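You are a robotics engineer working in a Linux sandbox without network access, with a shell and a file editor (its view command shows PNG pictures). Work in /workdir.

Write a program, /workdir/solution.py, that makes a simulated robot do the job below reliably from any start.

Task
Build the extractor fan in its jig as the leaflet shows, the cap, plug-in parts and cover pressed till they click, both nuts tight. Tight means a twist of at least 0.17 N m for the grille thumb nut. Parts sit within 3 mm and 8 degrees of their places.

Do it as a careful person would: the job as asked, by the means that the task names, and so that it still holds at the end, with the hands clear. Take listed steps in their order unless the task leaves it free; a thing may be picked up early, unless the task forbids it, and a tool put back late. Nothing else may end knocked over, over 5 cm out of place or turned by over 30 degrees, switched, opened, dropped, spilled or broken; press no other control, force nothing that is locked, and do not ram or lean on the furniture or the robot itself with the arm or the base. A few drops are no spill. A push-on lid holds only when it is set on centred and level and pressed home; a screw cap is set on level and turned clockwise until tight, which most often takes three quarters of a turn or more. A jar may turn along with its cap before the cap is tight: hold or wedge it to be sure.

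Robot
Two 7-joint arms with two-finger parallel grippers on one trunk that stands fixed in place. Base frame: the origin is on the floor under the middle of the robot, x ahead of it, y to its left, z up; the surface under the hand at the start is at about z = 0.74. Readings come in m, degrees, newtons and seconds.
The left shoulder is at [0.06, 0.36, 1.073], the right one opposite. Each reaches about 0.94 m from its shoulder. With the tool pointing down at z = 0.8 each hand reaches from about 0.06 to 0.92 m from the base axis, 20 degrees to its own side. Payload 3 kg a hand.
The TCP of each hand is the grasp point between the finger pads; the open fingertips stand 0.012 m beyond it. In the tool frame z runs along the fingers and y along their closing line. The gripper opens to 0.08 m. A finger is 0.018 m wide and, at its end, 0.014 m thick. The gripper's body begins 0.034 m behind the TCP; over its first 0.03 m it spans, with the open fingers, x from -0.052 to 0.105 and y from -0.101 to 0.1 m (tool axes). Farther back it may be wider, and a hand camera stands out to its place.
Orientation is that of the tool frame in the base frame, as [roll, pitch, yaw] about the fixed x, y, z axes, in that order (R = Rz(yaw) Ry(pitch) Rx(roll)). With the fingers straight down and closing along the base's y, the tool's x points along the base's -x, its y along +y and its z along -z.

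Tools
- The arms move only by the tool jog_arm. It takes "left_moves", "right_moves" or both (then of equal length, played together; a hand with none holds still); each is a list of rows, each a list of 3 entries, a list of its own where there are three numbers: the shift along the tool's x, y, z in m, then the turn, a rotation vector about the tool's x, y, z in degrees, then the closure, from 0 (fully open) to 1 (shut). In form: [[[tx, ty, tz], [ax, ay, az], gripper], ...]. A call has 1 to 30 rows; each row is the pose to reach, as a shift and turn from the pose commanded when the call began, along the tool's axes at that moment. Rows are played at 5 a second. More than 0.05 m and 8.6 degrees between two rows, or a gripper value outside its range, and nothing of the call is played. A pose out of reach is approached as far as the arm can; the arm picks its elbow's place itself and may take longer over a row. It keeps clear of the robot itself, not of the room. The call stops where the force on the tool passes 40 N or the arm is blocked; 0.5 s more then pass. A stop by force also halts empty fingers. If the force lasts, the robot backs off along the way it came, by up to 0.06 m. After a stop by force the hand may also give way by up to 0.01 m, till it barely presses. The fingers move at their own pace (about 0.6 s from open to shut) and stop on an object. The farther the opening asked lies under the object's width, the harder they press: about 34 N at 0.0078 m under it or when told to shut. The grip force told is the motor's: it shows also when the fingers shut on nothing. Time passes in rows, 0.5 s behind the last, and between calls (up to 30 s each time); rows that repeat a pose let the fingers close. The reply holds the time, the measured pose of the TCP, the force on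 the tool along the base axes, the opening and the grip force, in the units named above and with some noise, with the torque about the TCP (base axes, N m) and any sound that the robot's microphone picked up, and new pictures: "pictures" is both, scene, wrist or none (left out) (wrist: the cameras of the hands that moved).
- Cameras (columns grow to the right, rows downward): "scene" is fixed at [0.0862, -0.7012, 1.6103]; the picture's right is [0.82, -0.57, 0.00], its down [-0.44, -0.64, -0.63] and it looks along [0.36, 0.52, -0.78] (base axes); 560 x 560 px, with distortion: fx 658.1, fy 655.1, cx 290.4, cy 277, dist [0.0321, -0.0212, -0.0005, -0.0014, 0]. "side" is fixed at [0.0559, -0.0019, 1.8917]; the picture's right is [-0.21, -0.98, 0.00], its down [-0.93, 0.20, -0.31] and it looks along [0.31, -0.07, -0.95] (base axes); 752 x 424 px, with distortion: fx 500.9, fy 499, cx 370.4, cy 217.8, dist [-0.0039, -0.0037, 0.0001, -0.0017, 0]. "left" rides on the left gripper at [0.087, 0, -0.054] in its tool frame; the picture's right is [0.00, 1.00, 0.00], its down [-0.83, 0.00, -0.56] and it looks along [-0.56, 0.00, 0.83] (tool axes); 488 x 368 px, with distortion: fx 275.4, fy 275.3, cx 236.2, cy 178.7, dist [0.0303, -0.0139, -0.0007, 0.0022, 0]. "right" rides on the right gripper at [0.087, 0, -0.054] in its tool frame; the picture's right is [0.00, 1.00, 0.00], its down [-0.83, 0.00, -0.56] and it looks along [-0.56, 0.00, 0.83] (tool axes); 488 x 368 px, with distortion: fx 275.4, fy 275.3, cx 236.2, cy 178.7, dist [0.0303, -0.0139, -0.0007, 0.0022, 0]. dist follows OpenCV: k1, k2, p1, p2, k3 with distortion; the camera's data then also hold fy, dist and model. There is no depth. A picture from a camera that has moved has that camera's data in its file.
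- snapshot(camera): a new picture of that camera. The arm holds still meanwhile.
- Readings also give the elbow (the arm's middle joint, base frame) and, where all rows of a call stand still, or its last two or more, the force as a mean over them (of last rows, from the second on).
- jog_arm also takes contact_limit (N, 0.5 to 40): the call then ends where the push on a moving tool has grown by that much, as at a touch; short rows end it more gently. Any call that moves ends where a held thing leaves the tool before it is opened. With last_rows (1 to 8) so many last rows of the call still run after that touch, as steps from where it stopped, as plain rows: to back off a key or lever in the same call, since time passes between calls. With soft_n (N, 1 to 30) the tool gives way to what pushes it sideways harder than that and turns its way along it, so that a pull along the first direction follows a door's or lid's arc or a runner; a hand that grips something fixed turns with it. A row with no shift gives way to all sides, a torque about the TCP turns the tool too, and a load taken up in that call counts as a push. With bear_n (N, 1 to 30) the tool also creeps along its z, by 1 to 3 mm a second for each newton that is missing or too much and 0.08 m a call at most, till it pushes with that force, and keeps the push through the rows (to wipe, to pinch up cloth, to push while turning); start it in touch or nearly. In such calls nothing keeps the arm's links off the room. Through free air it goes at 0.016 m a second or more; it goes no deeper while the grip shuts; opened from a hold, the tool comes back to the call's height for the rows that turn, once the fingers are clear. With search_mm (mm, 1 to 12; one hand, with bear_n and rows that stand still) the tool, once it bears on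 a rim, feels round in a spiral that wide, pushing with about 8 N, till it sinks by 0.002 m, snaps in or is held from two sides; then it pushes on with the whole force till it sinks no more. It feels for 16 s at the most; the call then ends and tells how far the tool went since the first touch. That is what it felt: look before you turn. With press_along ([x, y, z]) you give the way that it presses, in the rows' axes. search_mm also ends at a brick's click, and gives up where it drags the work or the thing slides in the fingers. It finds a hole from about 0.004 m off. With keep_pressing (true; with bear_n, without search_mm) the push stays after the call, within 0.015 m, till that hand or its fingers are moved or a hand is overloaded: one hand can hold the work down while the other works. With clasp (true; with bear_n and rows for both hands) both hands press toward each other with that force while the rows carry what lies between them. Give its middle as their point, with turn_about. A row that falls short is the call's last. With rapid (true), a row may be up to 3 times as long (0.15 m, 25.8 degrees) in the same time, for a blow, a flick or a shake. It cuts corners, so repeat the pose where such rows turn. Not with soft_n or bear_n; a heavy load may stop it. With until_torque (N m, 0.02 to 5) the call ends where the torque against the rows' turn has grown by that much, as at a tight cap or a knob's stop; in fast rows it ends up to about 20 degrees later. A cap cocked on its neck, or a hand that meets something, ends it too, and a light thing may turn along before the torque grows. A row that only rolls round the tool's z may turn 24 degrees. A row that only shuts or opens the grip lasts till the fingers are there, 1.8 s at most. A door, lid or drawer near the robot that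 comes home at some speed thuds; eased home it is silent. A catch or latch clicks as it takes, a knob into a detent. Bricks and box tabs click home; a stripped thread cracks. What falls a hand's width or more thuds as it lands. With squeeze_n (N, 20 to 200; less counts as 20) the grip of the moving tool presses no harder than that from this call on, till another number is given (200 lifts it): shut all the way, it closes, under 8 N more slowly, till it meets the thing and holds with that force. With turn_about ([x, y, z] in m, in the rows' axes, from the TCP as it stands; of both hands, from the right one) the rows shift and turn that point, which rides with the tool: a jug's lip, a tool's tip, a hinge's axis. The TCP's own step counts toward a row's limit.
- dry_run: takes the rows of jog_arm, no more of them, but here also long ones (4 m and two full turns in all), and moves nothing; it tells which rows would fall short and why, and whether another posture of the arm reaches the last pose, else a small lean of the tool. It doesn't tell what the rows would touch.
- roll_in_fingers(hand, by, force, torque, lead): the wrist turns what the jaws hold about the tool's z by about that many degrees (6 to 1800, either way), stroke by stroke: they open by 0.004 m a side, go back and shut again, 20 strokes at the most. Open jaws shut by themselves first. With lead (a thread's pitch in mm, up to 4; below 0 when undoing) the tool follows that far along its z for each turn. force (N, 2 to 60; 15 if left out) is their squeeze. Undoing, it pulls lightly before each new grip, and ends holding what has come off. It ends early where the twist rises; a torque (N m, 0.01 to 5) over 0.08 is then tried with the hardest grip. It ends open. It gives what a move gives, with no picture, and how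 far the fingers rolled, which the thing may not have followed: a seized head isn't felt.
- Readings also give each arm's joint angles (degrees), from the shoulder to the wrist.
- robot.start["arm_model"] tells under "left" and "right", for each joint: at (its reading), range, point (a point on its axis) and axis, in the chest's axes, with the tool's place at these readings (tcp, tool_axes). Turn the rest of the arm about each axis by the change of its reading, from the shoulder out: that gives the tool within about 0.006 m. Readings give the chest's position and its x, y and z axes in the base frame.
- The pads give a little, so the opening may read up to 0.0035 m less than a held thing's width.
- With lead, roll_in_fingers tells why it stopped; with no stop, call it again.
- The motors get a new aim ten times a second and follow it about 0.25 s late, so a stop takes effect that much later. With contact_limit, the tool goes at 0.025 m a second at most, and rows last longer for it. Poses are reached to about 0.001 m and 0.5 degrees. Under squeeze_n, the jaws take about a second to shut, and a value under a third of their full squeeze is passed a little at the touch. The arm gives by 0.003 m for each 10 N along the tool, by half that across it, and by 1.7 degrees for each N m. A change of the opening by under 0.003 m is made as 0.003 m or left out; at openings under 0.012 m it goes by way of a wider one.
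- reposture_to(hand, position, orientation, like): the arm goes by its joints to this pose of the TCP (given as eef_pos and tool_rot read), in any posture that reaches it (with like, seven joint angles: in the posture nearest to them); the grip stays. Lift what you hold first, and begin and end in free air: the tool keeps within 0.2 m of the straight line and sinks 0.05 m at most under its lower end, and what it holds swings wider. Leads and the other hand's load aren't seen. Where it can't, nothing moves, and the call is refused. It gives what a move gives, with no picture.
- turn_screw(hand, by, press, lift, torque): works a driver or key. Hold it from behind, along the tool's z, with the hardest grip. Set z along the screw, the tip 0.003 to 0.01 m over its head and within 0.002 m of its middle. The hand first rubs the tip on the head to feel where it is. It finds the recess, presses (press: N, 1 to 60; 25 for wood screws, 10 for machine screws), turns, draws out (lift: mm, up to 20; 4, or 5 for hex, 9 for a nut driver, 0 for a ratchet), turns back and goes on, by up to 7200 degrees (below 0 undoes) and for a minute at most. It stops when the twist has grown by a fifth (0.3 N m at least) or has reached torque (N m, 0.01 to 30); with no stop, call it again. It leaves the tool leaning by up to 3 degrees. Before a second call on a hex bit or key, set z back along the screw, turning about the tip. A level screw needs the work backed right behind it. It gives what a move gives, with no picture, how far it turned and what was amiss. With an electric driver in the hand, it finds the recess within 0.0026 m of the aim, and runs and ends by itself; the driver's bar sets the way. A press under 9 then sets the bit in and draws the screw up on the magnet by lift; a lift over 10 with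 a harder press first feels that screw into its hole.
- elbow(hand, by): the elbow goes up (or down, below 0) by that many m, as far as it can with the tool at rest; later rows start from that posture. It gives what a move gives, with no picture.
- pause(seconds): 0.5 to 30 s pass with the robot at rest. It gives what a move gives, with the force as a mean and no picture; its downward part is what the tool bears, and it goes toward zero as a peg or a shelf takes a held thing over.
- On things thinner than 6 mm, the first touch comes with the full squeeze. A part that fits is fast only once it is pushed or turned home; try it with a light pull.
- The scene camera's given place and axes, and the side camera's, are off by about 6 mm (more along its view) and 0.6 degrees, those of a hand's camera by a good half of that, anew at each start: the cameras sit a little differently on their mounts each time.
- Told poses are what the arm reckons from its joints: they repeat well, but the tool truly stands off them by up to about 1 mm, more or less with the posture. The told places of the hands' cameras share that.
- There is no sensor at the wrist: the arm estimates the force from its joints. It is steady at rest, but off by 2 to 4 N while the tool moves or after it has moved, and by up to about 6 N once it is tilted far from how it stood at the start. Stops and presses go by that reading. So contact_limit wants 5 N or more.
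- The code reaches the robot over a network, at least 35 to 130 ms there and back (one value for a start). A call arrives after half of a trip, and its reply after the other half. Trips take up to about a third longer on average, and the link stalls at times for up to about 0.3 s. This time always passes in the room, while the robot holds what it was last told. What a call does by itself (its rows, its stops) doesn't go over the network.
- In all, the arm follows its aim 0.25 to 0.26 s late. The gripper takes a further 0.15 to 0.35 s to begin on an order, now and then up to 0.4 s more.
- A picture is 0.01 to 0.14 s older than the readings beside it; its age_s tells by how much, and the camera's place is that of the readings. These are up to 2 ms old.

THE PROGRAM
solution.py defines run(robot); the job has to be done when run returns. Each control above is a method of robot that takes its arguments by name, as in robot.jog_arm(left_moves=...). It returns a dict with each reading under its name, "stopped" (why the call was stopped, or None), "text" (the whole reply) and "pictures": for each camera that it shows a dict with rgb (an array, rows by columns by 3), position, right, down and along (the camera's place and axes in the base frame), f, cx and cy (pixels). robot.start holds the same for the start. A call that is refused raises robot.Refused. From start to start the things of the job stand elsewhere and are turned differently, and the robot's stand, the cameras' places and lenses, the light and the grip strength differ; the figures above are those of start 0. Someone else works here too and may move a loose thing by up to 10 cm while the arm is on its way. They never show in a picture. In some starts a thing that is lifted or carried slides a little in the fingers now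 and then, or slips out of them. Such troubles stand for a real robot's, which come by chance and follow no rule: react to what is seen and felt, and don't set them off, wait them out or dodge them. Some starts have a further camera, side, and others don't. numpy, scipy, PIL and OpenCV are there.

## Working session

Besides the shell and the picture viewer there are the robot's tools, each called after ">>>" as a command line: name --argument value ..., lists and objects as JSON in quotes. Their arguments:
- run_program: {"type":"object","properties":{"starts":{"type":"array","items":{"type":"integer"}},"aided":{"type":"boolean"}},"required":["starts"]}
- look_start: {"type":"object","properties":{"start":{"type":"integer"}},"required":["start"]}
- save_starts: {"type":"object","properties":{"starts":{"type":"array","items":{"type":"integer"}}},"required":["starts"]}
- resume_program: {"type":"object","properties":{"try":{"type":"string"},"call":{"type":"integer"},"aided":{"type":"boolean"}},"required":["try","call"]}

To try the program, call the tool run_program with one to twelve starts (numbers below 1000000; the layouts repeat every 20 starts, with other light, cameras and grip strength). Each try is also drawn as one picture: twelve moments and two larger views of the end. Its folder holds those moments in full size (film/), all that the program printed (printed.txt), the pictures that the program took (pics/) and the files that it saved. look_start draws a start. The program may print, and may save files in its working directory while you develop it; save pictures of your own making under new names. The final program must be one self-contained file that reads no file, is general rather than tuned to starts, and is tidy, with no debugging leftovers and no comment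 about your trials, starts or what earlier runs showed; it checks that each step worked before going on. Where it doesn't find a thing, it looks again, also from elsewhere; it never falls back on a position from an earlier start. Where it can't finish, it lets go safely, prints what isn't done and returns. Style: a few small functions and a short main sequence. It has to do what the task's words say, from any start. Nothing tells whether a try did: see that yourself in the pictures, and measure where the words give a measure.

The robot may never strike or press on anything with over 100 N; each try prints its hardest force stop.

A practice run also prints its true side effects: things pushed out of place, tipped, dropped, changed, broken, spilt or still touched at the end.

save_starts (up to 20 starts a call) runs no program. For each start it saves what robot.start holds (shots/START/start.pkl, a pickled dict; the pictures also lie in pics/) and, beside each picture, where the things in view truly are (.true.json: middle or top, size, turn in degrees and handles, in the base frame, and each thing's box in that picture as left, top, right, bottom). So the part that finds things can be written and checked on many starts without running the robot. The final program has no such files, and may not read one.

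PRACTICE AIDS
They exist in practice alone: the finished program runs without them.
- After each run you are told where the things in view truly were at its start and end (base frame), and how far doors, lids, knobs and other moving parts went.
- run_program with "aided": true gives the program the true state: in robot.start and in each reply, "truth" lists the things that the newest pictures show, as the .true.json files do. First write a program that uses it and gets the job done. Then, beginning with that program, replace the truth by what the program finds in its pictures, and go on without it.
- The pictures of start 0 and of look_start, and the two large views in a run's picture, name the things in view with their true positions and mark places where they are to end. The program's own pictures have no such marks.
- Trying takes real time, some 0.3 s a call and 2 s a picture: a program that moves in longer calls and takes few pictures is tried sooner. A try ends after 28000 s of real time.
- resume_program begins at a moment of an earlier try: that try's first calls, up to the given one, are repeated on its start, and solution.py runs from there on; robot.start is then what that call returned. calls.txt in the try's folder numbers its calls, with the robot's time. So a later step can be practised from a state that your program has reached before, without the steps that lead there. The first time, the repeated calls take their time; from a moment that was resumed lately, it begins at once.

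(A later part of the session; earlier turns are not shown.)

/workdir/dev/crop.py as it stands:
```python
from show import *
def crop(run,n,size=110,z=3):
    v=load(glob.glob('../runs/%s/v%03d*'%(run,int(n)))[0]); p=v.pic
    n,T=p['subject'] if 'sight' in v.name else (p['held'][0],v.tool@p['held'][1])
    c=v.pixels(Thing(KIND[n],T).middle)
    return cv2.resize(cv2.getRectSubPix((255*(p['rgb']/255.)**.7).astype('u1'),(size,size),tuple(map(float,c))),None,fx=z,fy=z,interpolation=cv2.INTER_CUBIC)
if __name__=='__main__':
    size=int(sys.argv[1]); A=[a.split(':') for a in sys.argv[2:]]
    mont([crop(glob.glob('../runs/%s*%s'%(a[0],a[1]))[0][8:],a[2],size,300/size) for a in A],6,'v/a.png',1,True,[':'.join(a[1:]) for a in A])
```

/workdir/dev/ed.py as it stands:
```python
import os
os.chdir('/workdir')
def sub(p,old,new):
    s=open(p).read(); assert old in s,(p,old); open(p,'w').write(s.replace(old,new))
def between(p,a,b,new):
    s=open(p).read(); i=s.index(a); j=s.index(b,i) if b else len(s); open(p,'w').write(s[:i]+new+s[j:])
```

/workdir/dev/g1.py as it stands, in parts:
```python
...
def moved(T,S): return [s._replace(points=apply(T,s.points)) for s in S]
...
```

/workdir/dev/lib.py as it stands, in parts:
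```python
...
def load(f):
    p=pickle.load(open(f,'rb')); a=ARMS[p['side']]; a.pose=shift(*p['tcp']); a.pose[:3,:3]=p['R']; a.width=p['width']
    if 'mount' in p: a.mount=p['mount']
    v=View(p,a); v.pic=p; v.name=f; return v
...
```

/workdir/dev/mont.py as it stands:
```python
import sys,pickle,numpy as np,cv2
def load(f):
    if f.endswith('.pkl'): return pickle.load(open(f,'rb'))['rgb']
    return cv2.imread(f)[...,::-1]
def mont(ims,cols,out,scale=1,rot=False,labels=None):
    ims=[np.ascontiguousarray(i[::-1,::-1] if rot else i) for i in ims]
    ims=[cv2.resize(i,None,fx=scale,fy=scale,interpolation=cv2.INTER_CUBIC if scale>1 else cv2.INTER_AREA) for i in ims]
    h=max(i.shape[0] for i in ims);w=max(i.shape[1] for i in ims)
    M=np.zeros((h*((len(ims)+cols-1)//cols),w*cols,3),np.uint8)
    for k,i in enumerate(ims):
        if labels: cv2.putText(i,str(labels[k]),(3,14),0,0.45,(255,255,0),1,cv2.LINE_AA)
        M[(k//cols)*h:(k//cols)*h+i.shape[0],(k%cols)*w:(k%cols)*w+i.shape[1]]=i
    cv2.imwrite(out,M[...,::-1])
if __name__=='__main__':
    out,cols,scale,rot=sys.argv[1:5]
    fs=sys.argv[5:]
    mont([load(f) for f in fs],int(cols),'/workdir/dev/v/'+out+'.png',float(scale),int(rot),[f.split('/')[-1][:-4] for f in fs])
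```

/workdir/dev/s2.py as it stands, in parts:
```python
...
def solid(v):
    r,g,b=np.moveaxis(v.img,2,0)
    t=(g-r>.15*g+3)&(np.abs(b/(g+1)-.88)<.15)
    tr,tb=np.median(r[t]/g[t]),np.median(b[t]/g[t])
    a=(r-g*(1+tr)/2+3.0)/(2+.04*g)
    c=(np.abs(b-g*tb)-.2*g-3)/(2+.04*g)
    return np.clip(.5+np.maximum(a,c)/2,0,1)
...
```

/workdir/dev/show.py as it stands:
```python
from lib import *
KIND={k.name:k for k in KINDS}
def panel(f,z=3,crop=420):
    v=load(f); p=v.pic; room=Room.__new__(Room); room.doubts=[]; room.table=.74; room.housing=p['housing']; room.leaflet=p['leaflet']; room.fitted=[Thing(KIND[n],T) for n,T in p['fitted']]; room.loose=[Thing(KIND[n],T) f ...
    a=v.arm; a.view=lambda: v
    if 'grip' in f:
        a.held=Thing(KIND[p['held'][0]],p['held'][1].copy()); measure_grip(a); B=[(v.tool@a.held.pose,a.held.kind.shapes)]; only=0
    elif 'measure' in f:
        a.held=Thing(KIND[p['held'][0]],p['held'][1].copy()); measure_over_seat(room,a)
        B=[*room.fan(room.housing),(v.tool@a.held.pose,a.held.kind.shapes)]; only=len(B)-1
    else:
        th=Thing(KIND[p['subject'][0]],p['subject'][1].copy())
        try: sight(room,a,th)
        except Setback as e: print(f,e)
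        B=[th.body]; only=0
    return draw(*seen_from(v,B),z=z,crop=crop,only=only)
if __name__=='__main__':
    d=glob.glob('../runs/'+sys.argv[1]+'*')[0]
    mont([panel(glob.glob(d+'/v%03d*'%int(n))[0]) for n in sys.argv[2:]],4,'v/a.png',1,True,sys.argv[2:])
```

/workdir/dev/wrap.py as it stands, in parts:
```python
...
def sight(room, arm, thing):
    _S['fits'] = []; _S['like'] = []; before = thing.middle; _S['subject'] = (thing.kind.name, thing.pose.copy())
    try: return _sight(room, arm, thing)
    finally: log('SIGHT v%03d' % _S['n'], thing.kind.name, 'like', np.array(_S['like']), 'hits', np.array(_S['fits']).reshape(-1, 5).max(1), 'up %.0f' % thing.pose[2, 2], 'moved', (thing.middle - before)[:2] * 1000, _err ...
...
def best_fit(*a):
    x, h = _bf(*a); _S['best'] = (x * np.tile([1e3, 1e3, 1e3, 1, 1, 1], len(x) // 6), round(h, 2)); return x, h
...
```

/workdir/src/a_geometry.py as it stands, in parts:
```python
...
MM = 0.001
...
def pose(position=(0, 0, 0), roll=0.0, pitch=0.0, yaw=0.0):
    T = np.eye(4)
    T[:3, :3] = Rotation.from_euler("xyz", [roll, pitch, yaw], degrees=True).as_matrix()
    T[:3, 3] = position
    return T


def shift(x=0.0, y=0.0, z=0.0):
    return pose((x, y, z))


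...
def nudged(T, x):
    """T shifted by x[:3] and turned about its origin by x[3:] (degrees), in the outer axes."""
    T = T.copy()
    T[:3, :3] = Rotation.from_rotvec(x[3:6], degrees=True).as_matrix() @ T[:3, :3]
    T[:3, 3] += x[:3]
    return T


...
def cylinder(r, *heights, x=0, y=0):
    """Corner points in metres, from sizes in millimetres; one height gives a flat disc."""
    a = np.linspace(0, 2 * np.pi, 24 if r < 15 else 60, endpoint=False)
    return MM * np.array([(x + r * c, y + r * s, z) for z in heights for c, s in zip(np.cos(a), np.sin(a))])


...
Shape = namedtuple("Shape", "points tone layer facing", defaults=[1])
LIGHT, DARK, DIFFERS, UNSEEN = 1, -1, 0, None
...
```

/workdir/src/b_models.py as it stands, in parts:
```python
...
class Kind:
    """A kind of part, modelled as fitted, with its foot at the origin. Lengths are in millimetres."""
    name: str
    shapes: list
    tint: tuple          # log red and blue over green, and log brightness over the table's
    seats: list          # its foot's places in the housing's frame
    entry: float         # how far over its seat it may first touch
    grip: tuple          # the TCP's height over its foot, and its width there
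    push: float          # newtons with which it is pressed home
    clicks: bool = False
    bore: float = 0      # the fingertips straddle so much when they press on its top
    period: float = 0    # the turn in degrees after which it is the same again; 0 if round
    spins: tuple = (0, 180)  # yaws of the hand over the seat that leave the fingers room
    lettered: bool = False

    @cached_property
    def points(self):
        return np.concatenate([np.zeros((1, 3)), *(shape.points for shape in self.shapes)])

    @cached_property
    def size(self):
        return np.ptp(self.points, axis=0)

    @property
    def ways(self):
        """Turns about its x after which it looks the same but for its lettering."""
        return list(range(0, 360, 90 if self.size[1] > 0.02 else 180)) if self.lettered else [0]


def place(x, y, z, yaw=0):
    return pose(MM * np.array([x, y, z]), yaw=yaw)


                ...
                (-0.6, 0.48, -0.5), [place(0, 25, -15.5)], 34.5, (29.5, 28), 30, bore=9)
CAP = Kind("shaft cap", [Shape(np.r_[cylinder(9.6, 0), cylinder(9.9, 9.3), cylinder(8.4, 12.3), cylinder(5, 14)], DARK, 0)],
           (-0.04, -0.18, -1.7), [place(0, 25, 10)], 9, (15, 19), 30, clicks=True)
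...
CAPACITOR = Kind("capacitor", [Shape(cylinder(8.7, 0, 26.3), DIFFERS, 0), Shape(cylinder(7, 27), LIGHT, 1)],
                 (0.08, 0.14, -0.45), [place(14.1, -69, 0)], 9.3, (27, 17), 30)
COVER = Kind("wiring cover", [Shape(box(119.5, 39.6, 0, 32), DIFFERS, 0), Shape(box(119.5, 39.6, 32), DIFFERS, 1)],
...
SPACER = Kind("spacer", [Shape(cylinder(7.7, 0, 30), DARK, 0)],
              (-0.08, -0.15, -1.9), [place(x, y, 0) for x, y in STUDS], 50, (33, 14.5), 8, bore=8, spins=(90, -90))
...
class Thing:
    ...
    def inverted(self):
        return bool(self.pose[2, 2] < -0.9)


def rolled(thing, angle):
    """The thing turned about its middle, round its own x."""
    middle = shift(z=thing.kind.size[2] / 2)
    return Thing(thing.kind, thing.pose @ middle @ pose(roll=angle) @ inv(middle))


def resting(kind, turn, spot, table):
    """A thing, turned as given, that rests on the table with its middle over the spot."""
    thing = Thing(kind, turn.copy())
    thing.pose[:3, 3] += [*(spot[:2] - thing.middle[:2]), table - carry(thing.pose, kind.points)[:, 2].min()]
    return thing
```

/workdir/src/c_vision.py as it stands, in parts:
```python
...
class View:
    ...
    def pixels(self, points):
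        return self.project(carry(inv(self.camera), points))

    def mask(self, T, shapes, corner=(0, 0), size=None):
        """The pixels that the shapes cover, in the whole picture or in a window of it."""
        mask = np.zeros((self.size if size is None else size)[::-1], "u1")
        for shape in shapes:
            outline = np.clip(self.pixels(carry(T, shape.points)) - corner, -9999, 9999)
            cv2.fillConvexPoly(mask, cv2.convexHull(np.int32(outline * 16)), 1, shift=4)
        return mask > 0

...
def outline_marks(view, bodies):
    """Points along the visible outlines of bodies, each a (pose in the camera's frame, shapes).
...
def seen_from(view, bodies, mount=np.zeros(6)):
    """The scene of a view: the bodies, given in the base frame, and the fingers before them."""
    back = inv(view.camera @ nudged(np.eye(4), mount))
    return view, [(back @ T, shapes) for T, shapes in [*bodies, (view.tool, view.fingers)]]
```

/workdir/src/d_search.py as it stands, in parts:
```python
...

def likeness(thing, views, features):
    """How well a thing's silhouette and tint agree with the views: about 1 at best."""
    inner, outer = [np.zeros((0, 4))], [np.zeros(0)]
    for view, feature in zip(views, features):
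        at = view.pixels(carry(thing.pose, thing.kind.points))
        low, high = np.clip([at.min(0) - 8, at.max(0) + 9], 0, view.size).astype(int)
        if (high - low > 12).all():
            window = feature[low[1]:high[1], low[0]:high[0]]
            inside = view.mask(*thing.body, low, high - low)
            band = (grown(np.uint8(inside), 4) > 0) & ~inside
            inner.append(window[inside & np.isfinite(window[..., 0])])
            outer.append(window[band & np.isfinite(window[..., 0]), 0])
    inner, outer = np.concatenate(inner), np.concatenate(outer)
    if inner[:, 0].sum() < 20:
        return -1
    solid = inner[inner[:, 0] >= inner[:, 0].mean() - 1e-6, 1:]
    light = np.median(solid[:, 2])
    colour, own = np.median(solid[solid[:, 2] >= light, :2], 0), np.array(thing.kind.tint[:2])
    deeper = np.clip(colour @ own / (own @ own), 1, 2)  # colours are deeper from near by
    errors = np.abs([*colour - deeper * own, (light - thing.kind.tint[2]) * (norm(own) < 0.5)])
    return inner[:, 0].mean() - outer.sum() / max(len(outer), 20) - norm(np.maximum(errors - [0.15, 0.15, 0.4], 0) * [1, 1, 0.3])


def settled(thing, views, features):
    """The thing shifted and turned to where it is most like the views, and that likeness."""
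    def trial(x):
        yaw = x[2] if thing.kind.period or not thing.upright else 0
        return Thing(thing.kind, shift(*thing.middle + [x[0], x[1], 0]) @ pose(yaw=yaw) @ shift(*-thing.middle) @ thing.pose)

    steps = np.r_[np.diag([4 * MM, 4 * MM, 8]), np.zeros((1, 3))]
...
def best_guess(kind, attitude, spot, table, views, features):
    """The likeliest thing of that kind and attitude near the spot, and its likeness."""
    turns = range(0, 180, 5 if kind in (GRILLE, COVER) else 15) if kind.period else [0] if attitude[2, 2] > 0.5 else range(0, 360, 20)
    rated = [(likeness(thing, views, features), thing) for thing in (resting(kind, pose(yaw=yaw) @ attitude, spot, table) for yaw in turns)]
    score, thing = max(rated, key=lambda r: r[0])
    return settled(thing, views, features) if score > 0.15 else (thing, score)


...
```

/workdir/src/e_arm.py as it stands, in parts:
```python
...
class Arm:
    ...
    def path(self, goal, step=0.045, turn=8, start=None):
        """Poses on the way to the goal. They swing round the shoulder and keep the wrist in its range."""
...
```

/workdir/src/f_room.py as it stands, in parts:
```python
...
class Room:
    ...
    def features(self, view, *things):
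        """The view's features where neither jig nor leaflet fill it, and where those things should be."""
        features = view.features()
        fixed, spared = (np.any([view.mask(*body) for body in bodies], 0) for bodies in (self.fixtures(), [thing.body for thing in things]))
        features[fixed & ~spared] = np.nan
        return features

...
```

View /workdir/dev/v/a.png

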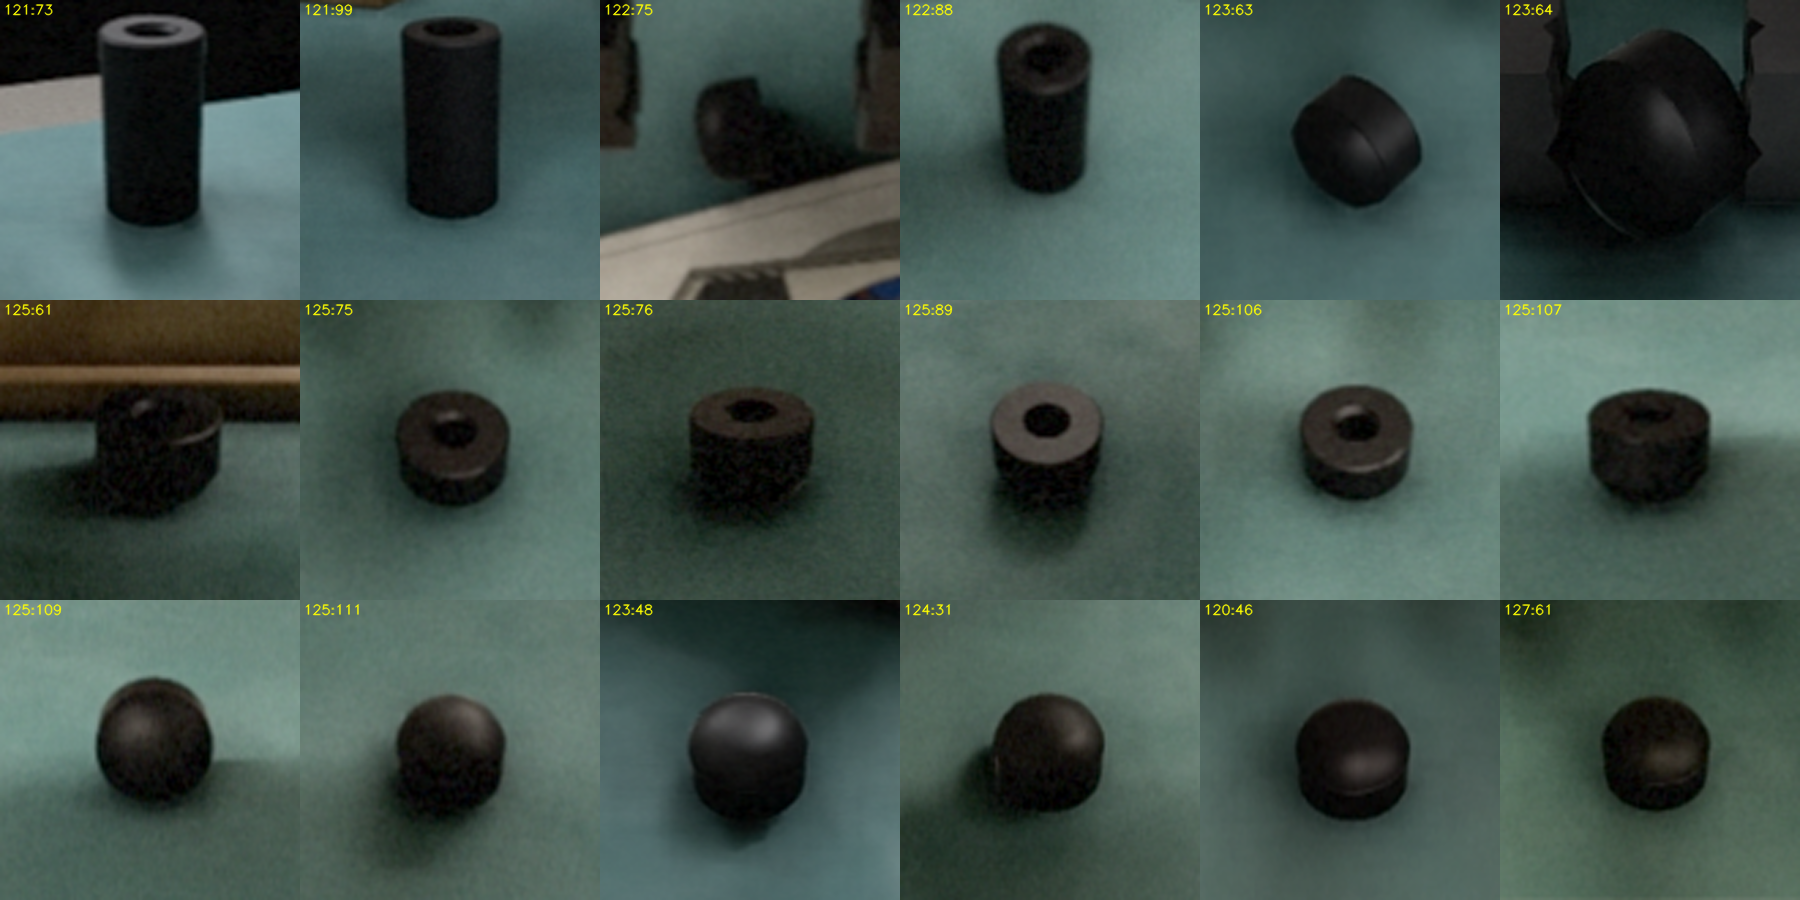

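```bash
cd /workdir; for s in 120 124 125 126 127; do echo == $s; grep -E "(SIGHT|DROP|FETCHED|SETBACK).*(capacitor)" runs/027_start$s/log.txt | cut -c1-170; done; grep -n "no room" runs/027_start122/log.txt | head -3; grep -n "PLAN set_down" runs/027_start122/log.txt | tail -8 | cut -c1-200
```

```text
== 120
 984.6 SIGHT v128 capacitor like [0.73 0.73] hits [0.89 0.89 0.76 0.75] up 1 moved [-1.32  0.36] err [-1.5 -0.   0.7] yaw -119.0 tilt 0
 989.8 FETCHED capacitor err [-0.9  0.4 -0.3] yaw -119.0 tilt 0
 993.5 DROP capacitor from 120 [([0.669, -0.124, 0.749], 90)]
1074.5 SIGHT v143 capacitor like [0.11 0.11] hits [0.43 0.47 0.32 0.38 0.92 0.9 ] up -0 moved [1.64 0.  ] err [ 0.3 -0.6 -0.1] yaw -58.0 tilt 90
1088.0 SIGHT v144 capacitor like [0.19 0.19] hits [0.86 0.8  0.29 0.86 0.38 0.4 ] up -0 moved [-0.11  0.62] err [ 0.2  0.1 -0.1] yaw -58.0 tilt 90
1111.8 SIGHT v146 capacitor like [0.45 0.33 0.47 0.35] hits [0.88 0.18 0.15 0.25 0.75 0.78] up 0 moved [-0.5   0.96] err [ 0.9  0.7 -0.1] yaw -60.0 tilt 90
1137.8 SIGHT v148 capacitor like [0.89 0.89] hits [0.92 0.92 0.71 0.71] up 1 moved [-0.2   0.63] err [0.1 0.5 0.7] yaw -156.0 tilt 0
1142.8 FETCHED capacitor err [ 0.6  0.2 -0.3] yaw -156.0 tilt 0
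== 124
 929.3 SIGHT v118 capacitor like [0.84 0.84] hits [0.92 0.9  0.71 0.71] up 1 moved [-0.05 -1.29] err [ 0.  -0.3  0.4] yaw 149.0 tilt 0
 934.7 FETCHED capacitor err [ 0.4  0.2 -0.6] yaw 149.0 tilt 0
 938.7 DROP capacitor from 120 [([0.764, -0.123, 0.749], 90)]
1020.4 SIGHT v133 capacitor like [-0.03  0.23] hits [0.34 0.27 0.27 0.25 0.61 0.77] up -0 moved [-0.79  1.98] err [-0.9  2.7 -0.4] yaw 173.0 tilt 90
1023.0 SIGHT v134 capacitor like [0.29 0.29 0.29] hits [0.93 0.93 0.3  0.93 0.47 0.48] up -0 moved [ 0.3  -0.87] err [-0.6  1.8 -0.4] yaw 173.0 tilt 90
1048.0 SIGHT v136 capacitor like [0.39 0.4  0.45] hits [0.75 0.24 0.17 0.37 0.81 0.42] up -0 moved [ 1.12 -4.83] err [-0.5 -0.1 -0.4] yaw -120.0 tilt 90
1076.1 SIGHT v138 capacitor like [0.81 0.81] hits [0.92 0.92 0.72 0.72] up 1 moved [-0.11 -0.43] err [-0.1 -0.6  0.4] yaw -44.0 tilt 0
1081.0 FETCHED capacitor err [ 0.2 -1.2 -0.6] yaw -44.0 tilt 0
== 125
1312.1 SIGHT v159 capacitor like [0.78 0.78] hits [0.91 0.91 0.75 0.72] up 1 moved [ 1.51 -0.14] err [0.7 0.6 0.6] yaw -106.0 tilt 0
1317.2 FETCHED capacitor err [ 1.3 -0.1 -0.4] yaw -106.0 tilt 0
1321.0 DROP capacitor from 106 [([0.32, -0.05, 0.749], 90)]
1396.4 SIGHT v174 capacitor like [-0.15 -0.15] hits [0.2  0.3  0.3  0.37 0.39 0.41] up 1 moved [0. 0.] err [2.  0.9 4.6] yaw 176.0 tilt 90
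1396.4 SETBACK Setback the capacitor is not where it was
1460.4 SETBACK Setback the capacitor was not found
1529.5 SETBACK Setback the capacitor was not found
1597.6 SETBACK Setback the capacitor was not found
1678.3 SIGHT v223 capacitor like [0.11 0.11] hits [0.35 0.36 0.36 0.33 0.55 0.55] up 1 moved [0. 0.] err [2.  0.2 4.6] yaw 176.0 tilt 90
1678.3 SETBACK Setback the capacitor is not where it was
== 126
 865.4 SIGHT v105 capacitor like [0.38 0.38 0.35 0.38] hits [0.62 0.62 0.62 0.25 0.6  0.62] up 1 moved [ 0.53 -0.13] err [ 0.5 -1.3  0.6] yaw 154.0 tilt 0
 870.7 FETCHED capacitor err [-0.1 -0.4 -0.4] yaw 154.0 tilt 0
 874.3 DROP capacitor from 68 [([0.733, -0.024, 0.749], 90)]
 959.4 SIGHT v120 capacitor like [0.12 0.14] hits [0.71 0.71 0.16 0.58 0.71 0.71] up 0 moved [-2.18  1.34] err [-1.9  0.8 -0.2] yaw 161.0 tilt 90
 976.4 SIGHT v121 capacitor like [-1. -1.] hits [0. 0. 0. 0. 0. 0.] up 0 moved [0. 0.] err [ 42.2 -60.4  -0.2] yaw -20.0 tilt 90
 976.4 SETBACK Setback the capacitor is not where it was
1060.3 SIGHT v134 capacitor like [0.44 0.44 0.45] hits [0.65 0.63 0.19 0.64 0.88 0.94] up -0 moved [-0.91 -0.86] err [-0.2 -1.2 -0.2] yaw -20.0 tilt 90
1060.3 SETBACK Setback no hand gets at the capacitor
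1149.9 SIGHT v147 capacitor like [0.11 0.1 ] hits [0.69 0.71 0.13 0.62 0.72 0.72] up 0 moved [-1.08  2.  ] err [-0.9  1.2 -0.2] yaw -20.0 tilt 90
1165.3 SIGHT v148 capacitor like [-1. -1.] hits [0. 0. 0. 0. 0. 0.] up 0 moved [0. 0.] err [ 27.7 -26.1  -0.2] yaw -26.0 tilt 90
1165.3 SETBACK Setback the capacitor is not where it was
1247.7 SIGHT v161 capacitor like [-0.14 -0.  ] hits [0.7  0.72 0.22 0.32 0.72 0.72] up 0 moved [-1.6   0.82] err [-0.5 -0.  -0.2] yaw -26.0 tilt 90
1262.7 SIGHT v162 capacitor like [0.14 0.14] hits [0.28 0.28 0.16 0.38 0.34 0.28] up 0 moved [0. 0.] err [ 15.3 -10.2  -0.2] yaw 152.0 tilt 90
1262.7 SETBACK Setback the capacitor is not where it was
1347.5 SIGHT v175 capacitor like [0.27 0.27 0.27] hits [0.89 0.89 0.31 0.88 0.98 0.98] up 0 moved [0.05 0.87] err [ 0.8 -0.5 -0.2] yaw 152.0 tilt 90
1372.4 SIGHT v177 capacitor like [0.19 0.23 0.43] hits [0.26 0.16 0.23 0.22 0.46 0.9 ] up 0 moved [-1.1   0.44] err [ 0.7 -1.3 -0.2] yaw -121.0 tilt 90
1376.9 SIGHT v178 capacitor like [0.35 0.35 0.35] hits [0.84 0.91 0.24 0.86 0.45 0.39] up 0 moved [-0.44 -0.03] err [ 0.3 -1.3 -0.2] yaw -121.0 tilt 90
1394.3 SIGHT v180 capacitor like [0.44 0.42 0.44 0.45] hits [0.91 0.93 0.31 0.79 0.46 0.43] up -0 moved [-0.31  0.1 ] err [ 0.2 -1.1 -0.2] yaw -150.0 tilt 90
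1416.8 SIGHT v182 capacitor like [0.37 0.33 0.36 0.37] hits [0.83 0.83 0.15 0.83 0.81 0.89] up 0 moved [-1.18  1.63] err [-0.9 -0.  -0.2] yaw -150.0 tilt 90
1447.1 SIGHT v184 capacitor like [0.77 0.77] hits [0.97 0.98 0.96 0.81] up 1 moved [-0.92 -1.79] err [-1.   0.1  0.6] yaw 40.0 tilt 0
1452.1 FETCHED capacitor err [-0.5  0.6 -0.4] yaw 40.0 tilt 0
== 127
 878.6 SIGHT v110 capacitor like [0.62 0.62 0.54 0.62] hits [0.92 0.93 0.93 0.38 0.75 0.74] up 1 moved [1.41 1.26] err [1.3 0.6 0.5] yaw -113.0 tilt 0
 883.8 FETCHED capacitor err [ 1.2 -0.1 -0.5] yaw -113.0 tilt 0
 887.3 DROP capacitor from 89 [([0.284, -0.443, 0.749], 90)]
 954.0 SETBACK Setback the capacitor was not found
1040.8 SIGHT v137 capacitor like [0.36 0.36 0.24 0.36] hits [0.38 0.41 0.38 0.25 0.49 0.5 ] up 1 moved [0. 0.] err [-1.  -4.4  4.5] yaw 170.0 tilt 90
1040.8 SETBACK Setback the capacitor is not where it was
1112.3 SETBACK Setback no hand gets at the capacitor
1172.6 SETBACK Setback the capacitor was not found
1240.5 SETBACK Setback the capacitor was not found
1147:1745.9 SETBACK Setback there is no room to put the thumb nut down
1155:1752.1 FAILED thumb nut there is no room to put the thumb nut down
1201:    raise Setback(f"there is no room to put the {held.kind.name} down")
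1146:1745.9 PLAN set_down 0 None None 
1150:1752.1 PLAN set_down 0 None None 
1151:1752.1 PLAN set_down 0 None None 
1152:1752.1 PLAN set_down 0 None None 
1153:1752.1 PLAN set_down 0 None None 
1154:1752.1 PLAN set_down 0 None None 
1156:1752.1 PLAN set_down 0 None None 
1192:1966.0 PLAN set_down 0 None None 
```

```bash
cd /workdir/dev; export OMP_NUM_THREADS=1; python crop.py 130 027:120:143 027:120:144 027:120:146 027:124:133 027:124:134 027:124:136 027:125:174 027:125:223 027:126:105 027:126:120 027:126:134 027:126:147 027:126:161 027:126:162 027:126:177 027:126:182 027:127:110 027:127:137; sed -n 1128,1147p ../runs/027_start122/log.txt | cut -c1-220
```

```text
1728.4    . l follow<route<park            [ 450.7  540.4 1098.2] [-179.9, 0.2, 180.0] w0.0 F [0.3, -2.4, -1.3] miss [ 0.7  0.4 -1.8] q [ -5 -23 -18 137  -7  65 -19] 
1728.4 PLAN way_aside 384 right [ 524.55 -114.68  759.53] twist 2 pitch -30 ease 1.00 bonus -0.05 
1733.5    . r follow<route<approach        [ 524.4 -113.8  804.7] [-180.0, 29.8, -104.8] w34.2 F [-1.1, 0.7, -0.2] miss [-0.1  0.9 -0.3] q [-25  36  49 140  21  -2 -82] 
1735.1    . r follow<go<route              [ 524.4 -113.8  804.8] [-180.0, 29.8, -104.8] w34.2 F [-1.1, 0.7, -0.2] miss [-0.1  0.9  0.3] q [-25  36  49 140  21  -2 -82] 
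1735.9    . r stay<view<sight              [ 524.3 -114.3  804.3] [-180.0, 29.8, -104.8] w34.2 F [-0.5, 1.2, 0.3] miss [-0.2  0.2 -0.3] q [-25  36  49 140  21  -2 -82] 
1735.9 SIGHT v199 thumb nut like [0.61 0.61 0.65 0.6 ] hits [0.66 0.44 0.44 0.38 0.36 0.52] up -1 moved [ 7.01 17.94] err [ 5.2 18.7  1.1] yaw -5.0 tilt 0
1735.9 PLAN fetch 8 None None 
1735.9 PLAN way_aside 384 right [531.85 -96.8  758.53] twist 8 pitch -30 ease 1.00 bonus -0.05 
1737.5    . r follow<go<route              [ 524.1 -114.5  845. ] [180.0, 29.7, -104.8] w34.2 F [-0.9, -0.7, -0.3] miss [-0.4 -0.  -0.9] q [-30  29  54 142  24   3 -82] 
1738.5    . r follow<route<approach        [532.1 -97.2 846.1] [180.0, 30.1, -98.4] w34.2 F [0.3, 0.5, -1.6] miss [ 0.2 -0.4  0.2] q [-27  31  52 138  21   8 -84] 
1739.4    . r follow<go<route              [531.5 -96.2 803. ] [179.9, 30.2, -98.3] w34.2 F [-1.3, 0.2, -1.2] miss [-0.4  0.6 -0.5] q [-23  38  47 137  18   3 -85] 
1740.2    . r stay<view<sight              [531.5 -96.6 803. ] [179.9, 30.2, -98.4] w34.2 F [-0.8, 0.3, -1.6] miss [-0.3  0.1 -0.4] q [-23  38  47 137  18   3 -85] 
1740.2 SIGHT v200 thumb nut like [0.52 0.56 0.55 0.55] hits [0.41 0.33 0.67 0.42 0.5  0.44] up -1 moved [-4.67 -9.7 ] err [0.5 9.  1.1] yaw -5.0 tilt 0
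1741.6    . r follow<go<take               [ 527.6 -106.2  783.7] [-179.9, 30.0, -85.3] w34.2 F [-1.0, 0.3, 0.5] miss [-0.1  0.3  0.2] q [-25  41  46 134  11  11 -94] 
1743.4    . r feel<take<move_aside         [ 527.5 -106.8  758. ] [-180.0, 30.1, -85.5] w34.2 F [-0.5, 0.3, -0.9] miss [-0.2 -0.3 -0.5] q [-23  44  43 133  10   8 -94] 
1745.0    . r stay<set_fingers<take        [ 527.7 -106.8  758.1] [-180.0, 30.1, -85.5] w23.5 F [-0.5, 0.2, -0.9] miss [-0.  -0.3 -0.4] q [-22  44  43 133  10   8 -94] 
1745.9    . r stay<view<measure_grip       [ 527.6 -106.8  758.1] [-180.0, 30.1, -85.5] w23.5 F [-0.6, 0.2, -1.0] miss [-0.1 -0.3 -0.4] q [-22  44  43 133  10   8 -94] 
1745.9 GRIP v201 thumb nut [-3.99 -0.01  0.  ] hit 0.5 err [-1.9 12.4  3.1] yaw -4.0 tilt 0
1745.9 PLAN set_down 0 None None 
1745.9 SETBACK Setback there is no room to put the thumb nut down
```

View /workdir/dev/v/a.png

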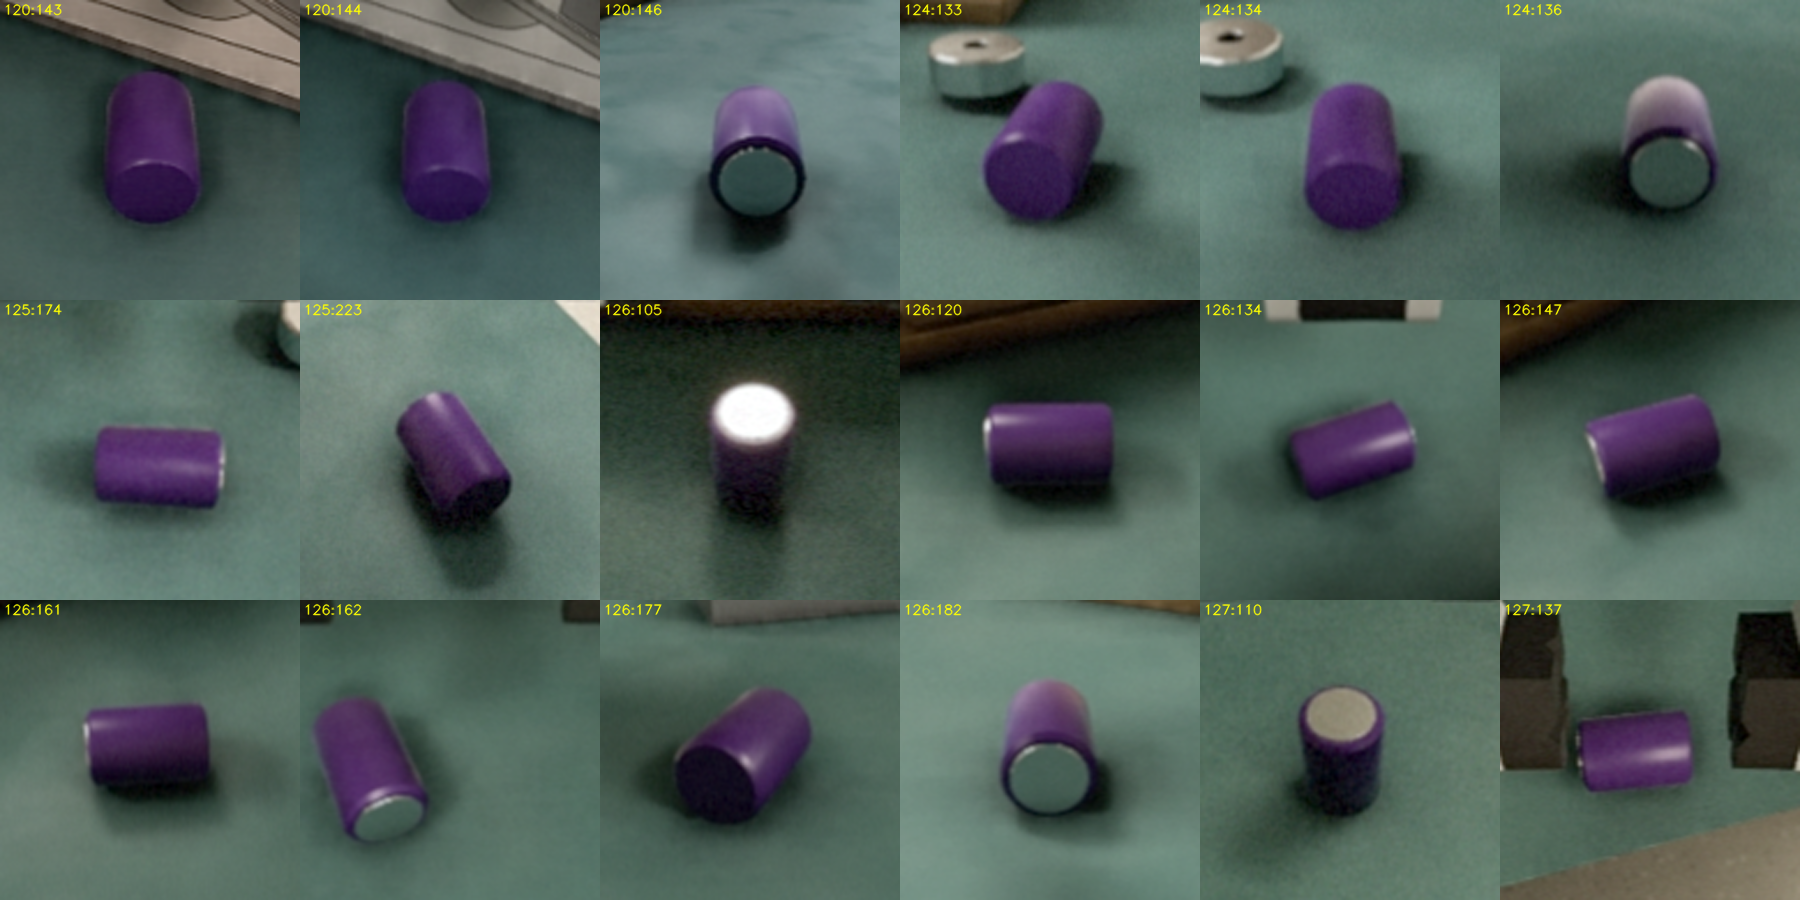

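```bash
cd /workdir/dev; export OMP_NUM_THREADS=1; cat lib.py | head -60; cat > d23.py <<'E'
from show import *
# d23.py run:start:first x y  -> crops of the 12 survey views round a place
a=sys.argv[1].split(':'); P=np.array([float(sys.argv[2]),float(sys.argv[3]),0.75]); size=int(sys.argv[4]) if len(sys.argv)>4 else 120
d=glob.glob('../runs/%s*%s'%(a[0],a[1]))[0]; out=[]
for n in range(int(a[2]),int(a[2])+12):
    v=load(glob.glob(d+'/v%03d*'%n)[0]); c=v.pixels(P)
    im=cv2.getRectSubPix((255*(v.pic['rgb']/255.)**.7).astype('u1'),(size,size),tuple(map(float,c)))
    out.append(cv2.resize(im,(260,260),interpolation=cv2.INTER_CUBIC))
mont(out,6,'v/a.png',1,True,[str(k) for k in range(12)])
E
python d23.py 027:121:49 0.589 0.075; cp v/a.png v/b.png; python crop.py 160 027:122:199 027:122:200 027:122:201 027:122:75
```

```text
import sys,pickle,glob,types,time
for f in sorted(glob.glob('/workdir/src/[a-y]_*.py')): exec(compile(open(f).read(),f,'exec'))
from mont import mont
np.set_printoptions(precision=2,suppress=True,linewidth=220)
ARMS={s:types.SimpleNamespace(mount=np.eye(4),side=s) for s in ('left','right')}
def load(f):
    p=pickle.load(open(f,'rb')); a=ARMS[p['side']]; a.pose=shift(*p['tcp']); a.pose[:3,:3]=p['R']; a.width=p['width']
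    if 'mount' in p: a.mount=p['mount']
    v=View(p,a); v.pic=p; v.name=f; return v
def draw(view,bodies,z=3,crop=None,only=None):
    im=cv2.resize((255*(view.pic['rgb']/255.)**.65).astype('u1'),None,fx=z,fy=z,interpolation=cv2.INTER_CUBIC)
    m=outline_marks(view,bodies); at=mark_pixels(view,bodies,m); e,w=nearest_edges(view,at,m,2)
    for u,q,s in zip(at,e,w):
        cv2.circle(im,tuple(int(round(c)) for c in (u+.5)*z-.5),1 if z>2 else 0,(0,255,0) if norm(u-q)<1.2 and s>.2 else (255,0,0),-1)
    if crop:
        if only is not None: at=at[m[:,0]==only]
        c=((at.min(0)+at.max(0))/2*z).astype(int); im=cv2.getRectSubPix(im,(crop,crop),(float(c[0]),float(c[1])))
    return im
NAMES={'motor':'fan motor','impeller':'fan impeller','spacer':'grille spacer','grille':'fan grille','thumb nut':'grille thumb nut'}
def tname(k): return NAMES.get(k.name,k.name)
def truths(V):
    T={}
    for v in V:
        for t in v.pic['truth']: T[(t['name'],tuple(np.round(t['centre'],2)))]=t
    return list(T.values())
```

View /workdir/dev/v/b.png

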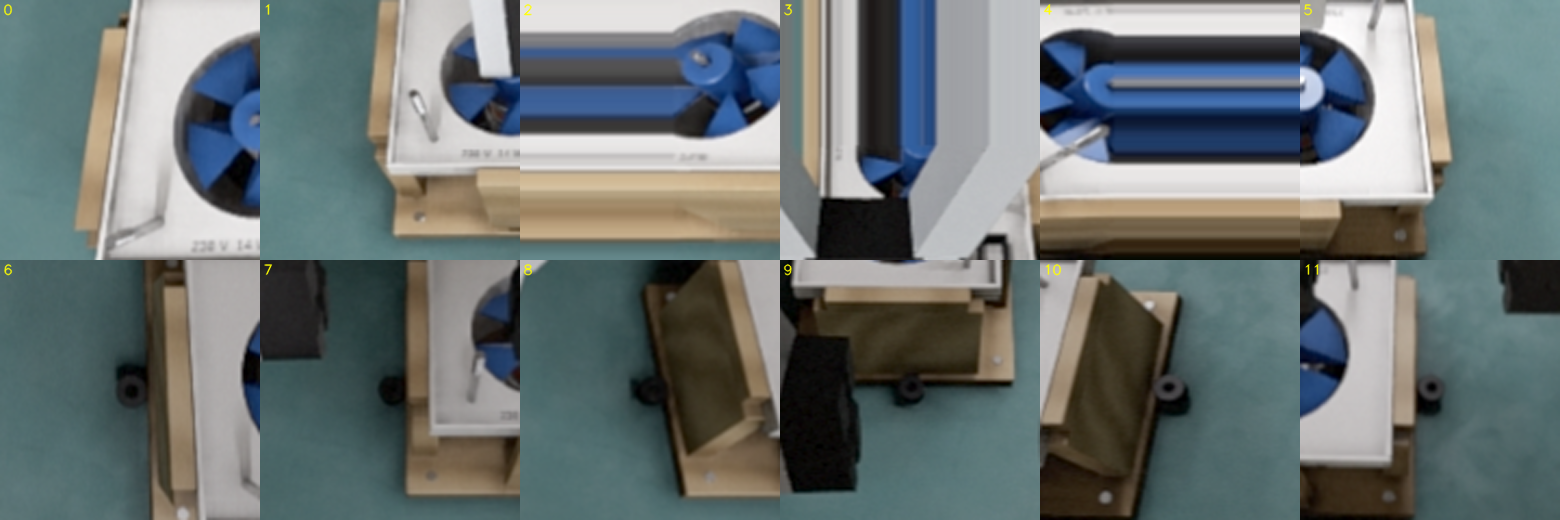

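View /workdir/dev/v/a.png

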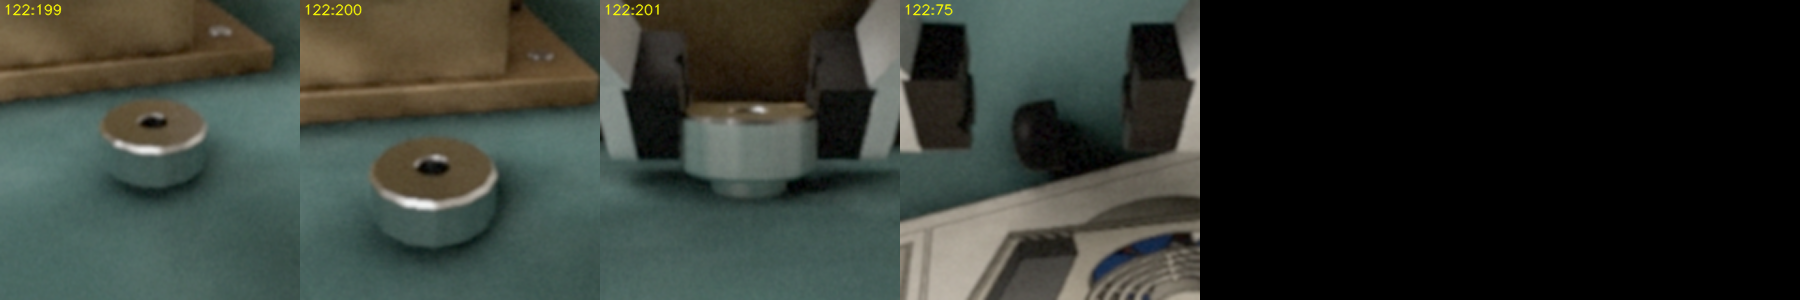

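```bash
cd /workdir; cat > /tmp/e.py <<'E'
import sys; sys.path.insert(0,'/workdir/dev')
from ed import *
sub('src/b_models.py','''CAP = Kind("shaft cap", [Shape(np.r_[cylinder(9.6, 0), cylinder(9.9, 9.3), cylinder(8.4, 12.3), cylinder(5, 14)], DARK, 0)],''',
'''CAP = Kind("shaft cap", [Shape(np.r_[cylinder(9.6, 0), cylinder(9.9, 9.3), cylinder(8.4, 12.3), cylinder(5, 14)], DARK, 0),
                         Shape(cylinder(9.6, 0), DIFFERS, 1, -1), Shape(cylinder(4, 0), DARK, 2, -1)],''')
sub('src/b_models.py','''def rolled(thing, angle):
    """The thing turned about its middle, round its own x."""
    middle = shift(z=thing.kind.size[2] / 2)
    return Thing(thing.kind, thing.pose @ middle @ pose(roll=angle) @ inv(middle))
''','''def moved(thing, x):
    """The thing shifted by x[:3] and turned about its middle by x[3:]."""
    return Thing(thing.kind, nudged(shift(*thing.middle), x) @ shift(*-thing.middle) @ thing.pose)


def rolled(thing, angle):
    """The thing turned about its middle, round its own x."""
    return moved(thing, np.r_[0, 0, 0, angle * thing.pose[:3, 0]])
''')
sub('src/d_search.py','''        yaw = x[2] if thing.kind.period or not thing.upright else 0
        return Thing(thing.kind, shift(*thing.middle + [x[0], x[1], 0]) @ pose(yaw=yaw) @ shift(*-thing.middle) @ thing.pose)
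''','''        return moved(thing, [x[0], x[1], 0, 0, 0, x[2] * thing.directed])
''')
sub('src/b_models.py','''        return bool(self.pose[2, 2] < -0.9)
''','''        return bool(self.pose[2, 2] < -0.9)

    @property
    def directed(self):
        """False if a turn on the spot makes no difference."""
        return bool(self.kind.period or abs(self.pose[2, 2]) < 0.9)
''')
E
python /tmp/e.py; cd dev; cat > d24.py <<'E'
from show import *
def col(thing,V):
    inner=[]
    for v in V:
        F=v.features(); m=v.mask(*thing.body); w=F[m&np.isfinite(F[...,0])]; inner.append(w)
    inner=np.concatenate(inner); solid=inner[inner[:,0]>=inner[:,0].mean()-1e-6,1:]; light=np.median(solid[:,2])
    return np.r_[np.median(solid[solid[:,2]>=light,:2],0),light,inner[:,0].mean()]
for s,ns in ((120,(143,144,146)),(124,(133,134,136)),(126,(120,134,147,161,175,177,180,182))):
    for n in ns:
        v=load(glob.glob('../runs/027_start%d/v%03d*'%(s,n))[0]); th=Thing(CAPACITOR,v.pic['subject'][1]); print(s,n,col(th,[v]))
for s,n,xy in ((120,131,(0.669,-0.124)),(124,121,(.764,-.123)),(125,162,(.32,-.05)),(126,108,(.733,-.024)),(127,113,(.284,-.443))):
    V=[]
    for k in range(n,n+12):
        v=load(glob.glob('../runs/027_start%d/v%03d*'%(s,k))[0]); v.arm=copy(v.arm); V.append(v)
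    th=resting(CAPACITOR,pose(pitch=90),np.array(xy),.74); print('survey',s,col(th,V))
E
OMP_NUM_THREADS=1 python d24.py
```

```text
120 143 [ 0.77  1.06 -1.31  0.96]
120 144 [ 0.64  1.08 -1.16  0.93]
120 146 [ 0.25  0.47 -0.46  0.54]
124 133 [ 0.59  0.88 -1.62  0.95]
124 134 [ 0.61  0.91 -1.3   0.96]
124 136 [ 0.16  0.11 -0.65  0.51]
126 120 [ 0.63  0.83 -1.53  0.98]
126 134 [ 0.57  0.79 -1.03  0.95]
126 147 [ 0.67  0.89 -1.35  0.94]
126 161 [ 0.68  0.9  -1.53  0.98]
126 175 [ 0.64  0.88 -1.08  0.83]
126 177 [ 0.52  0.71 -1.3   0.84]
126 180 [ 0.48  0.71 -1.39  0.97]
126 182 [ 0.32  0.38 -0.92  0.59]
survey 120 [ 0.36  0.62 -0.91  0.76]
survey 124 [ 0.37  0.58 -0.87  0.64]
survey 125 [ 0.49  0.75 -1.25  0.72]
survey 126 [ 0.09 -0.14 -0.89  0.78]
survey 127 [ 0.45  0.57 -1.3   0.76]
```

```bash
cd /workdir; cat > /tmp/e.py <<'E'
import sys; sys.path.insert(0,'/workdir/dev')
from ed import *
sub('src/b_models.py','''    tint: tuple          # log red and blue over green, and log brightness over the table's
''','''    tint: tuple          # log red and blue over green, and log brightness over the table's; or several such
''')
sub('src/b_models.py','(0.08, 0.14, -0.45), [place(14.1','((0.08, 0.14, -0.45), (0.36, 0.55, -1)), [place(14.1')
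sub('src/d_search.py','''    colour, own = np.median(solid[solid[:, 2] >= light, :2], 0), np.array(thing.kind.tint[:2])
    deeper = np.clip(colour @ own / (own @ own), 1, 2)  # colours are deeper from near by
    errors = np.abs([*colour - deeper * own, (light - thing.kind.tint[2]) * (norm(own) < 0.5)])
    return inner[:, 0].mean() - outer.sum() / max(len(outer), 20) - norm(np.maximum(errors - [0.15, 0.15, 0.4], 0) * [1, 1, 0.3])
''','''    colour = np.median(solid[solid[:, 2] >= light, :2], 0)
    miss = min(tint_miss(colour, light, tint[:2], tint[2]) for tint in np.atleast_2d(thing.kind.tint))
    return inner[:, 0].mean() - outer.sum() / max(len(outer), 20) - miss
''')
sub('src/d_search.py','''def likeness(thing, views, features):''','''def tint_miss(colour, light, own_colour, own_light):
    deeper = np.clip(colour @ own_colour / (own_colour @ own_colour), 1, 2)  # colours are deeper from near by
    errors = np.abs([*colour - deeper * own_colour, (light - own_light) * (norm(own_colour) < 0.5)])
    return norm(np.maximum(errors - [0.15, 0.15, 0.4], 0) * [1, 1, 0.3])


def likeness(thing, views, features):''')
E
python /tmp/e.py; cd dev; cat > d25.py <<'E'
# all hypotheses for round small things
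from show import *
import multiprocessing as mp
cv2.setNumThreads(1)
def one(f):
    v=load(f); p=v.pic
    if p['subject'][0] not in ('shaft cap','capacitor','thumb nut','spacer','motor') or not p['truth']: return None
    room=Room.__new__(Room); room.table=.74; room.housing=p['housing']; room.leaflet=p['leaflet']; room.fitted=[Thing(KIND[n],T) for n,T in p['fitted']]
    th=Thing(KIND[p['subject'][0]],p['subject'][1].copy()); th=resting(th.kind,th.pose,th.middle,.74)
    t=min(p['truth'],key=lambda t:norm(th.middle-t['centre']))
    seen=[v],[room.features(v,th)]
    steps=3*MM*np.r_[np.zeros((1,6)),np.eye(6)[:2],-np.eye(6)[:2]]
    H=[]
    def fitted(g,tag,starts=steps):
        sc=lambda x:[seen_from(v,[moved(g,x).body])]
        x,h=best_fit(sc,[.001,.001,0,0,0,3*g.directed],starts); g=moved(g,x)
        m=outline_marks(*seen_from(v,[g.body])); n=m[m[:,0]==0,7].sum()/25
        H.append(dict(tag=tag,kind=g.kind.name,up=g.pose[2,2],h=h,n=n,L=likeness(g,*seen),err=norm((g.middle-t['centre'])[:2])*1e3,pose=g.pose)); return g
    t0=time.time()
    near,_=settled(th,*seen); a=fitted(th,'asis'); b=fitted(near,'near')
    kinds=[th.kind]+{CAP:[SPACER],SPACER:[CAP]}.get(th.kind,[])
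    for kind in kinds:
      for att in [pose(),pose(pitch=90)]+[pose(pitch=180)]*(kind is not SPACER):
        g=best_guess(kind,att,near.middle,.74,*seen)[0]
        if g.directed:
            g=fitted(g,'sweep',np.outer(range(0,360,20),np.eye(6)[5])); fitted(g,'att'); fitted(settled(g,*seen)[0],'att2'); fitted(rolled(g,180),'over')
        else: fitted(g,'att'); fitted(resting(kind,att,a.middle,.74),'att0')
    return dict(f=f[8:26],kind=th.kind.name,up0=th.pose[2,2],true=t['name'],tilt=t['tilt'],far=norm((th.middle-t['centre'])[:2])*1e3,H=H,t=time.time()-t0)
if __name__=='__main__':
    fs=[f for a in sys.argv[1:] for f in sorted(glob.glob('../runs/%s*/v*sight.pkl'%a))]
    with mp.Pool(2) as p: R=[r for r in p.map(one,fs) if r]
    pickle.dump(R,open('v/hyp.pkl','wb')); print(len(R),np.mean([r['t'] for r in R]))
E
time OMP_NUM_THREADS=1 python d25.py 026 027
```

```text
201 0.6828414077189431
real	1m12.510s
user	2m20.111s
sys	0m0.800s
```

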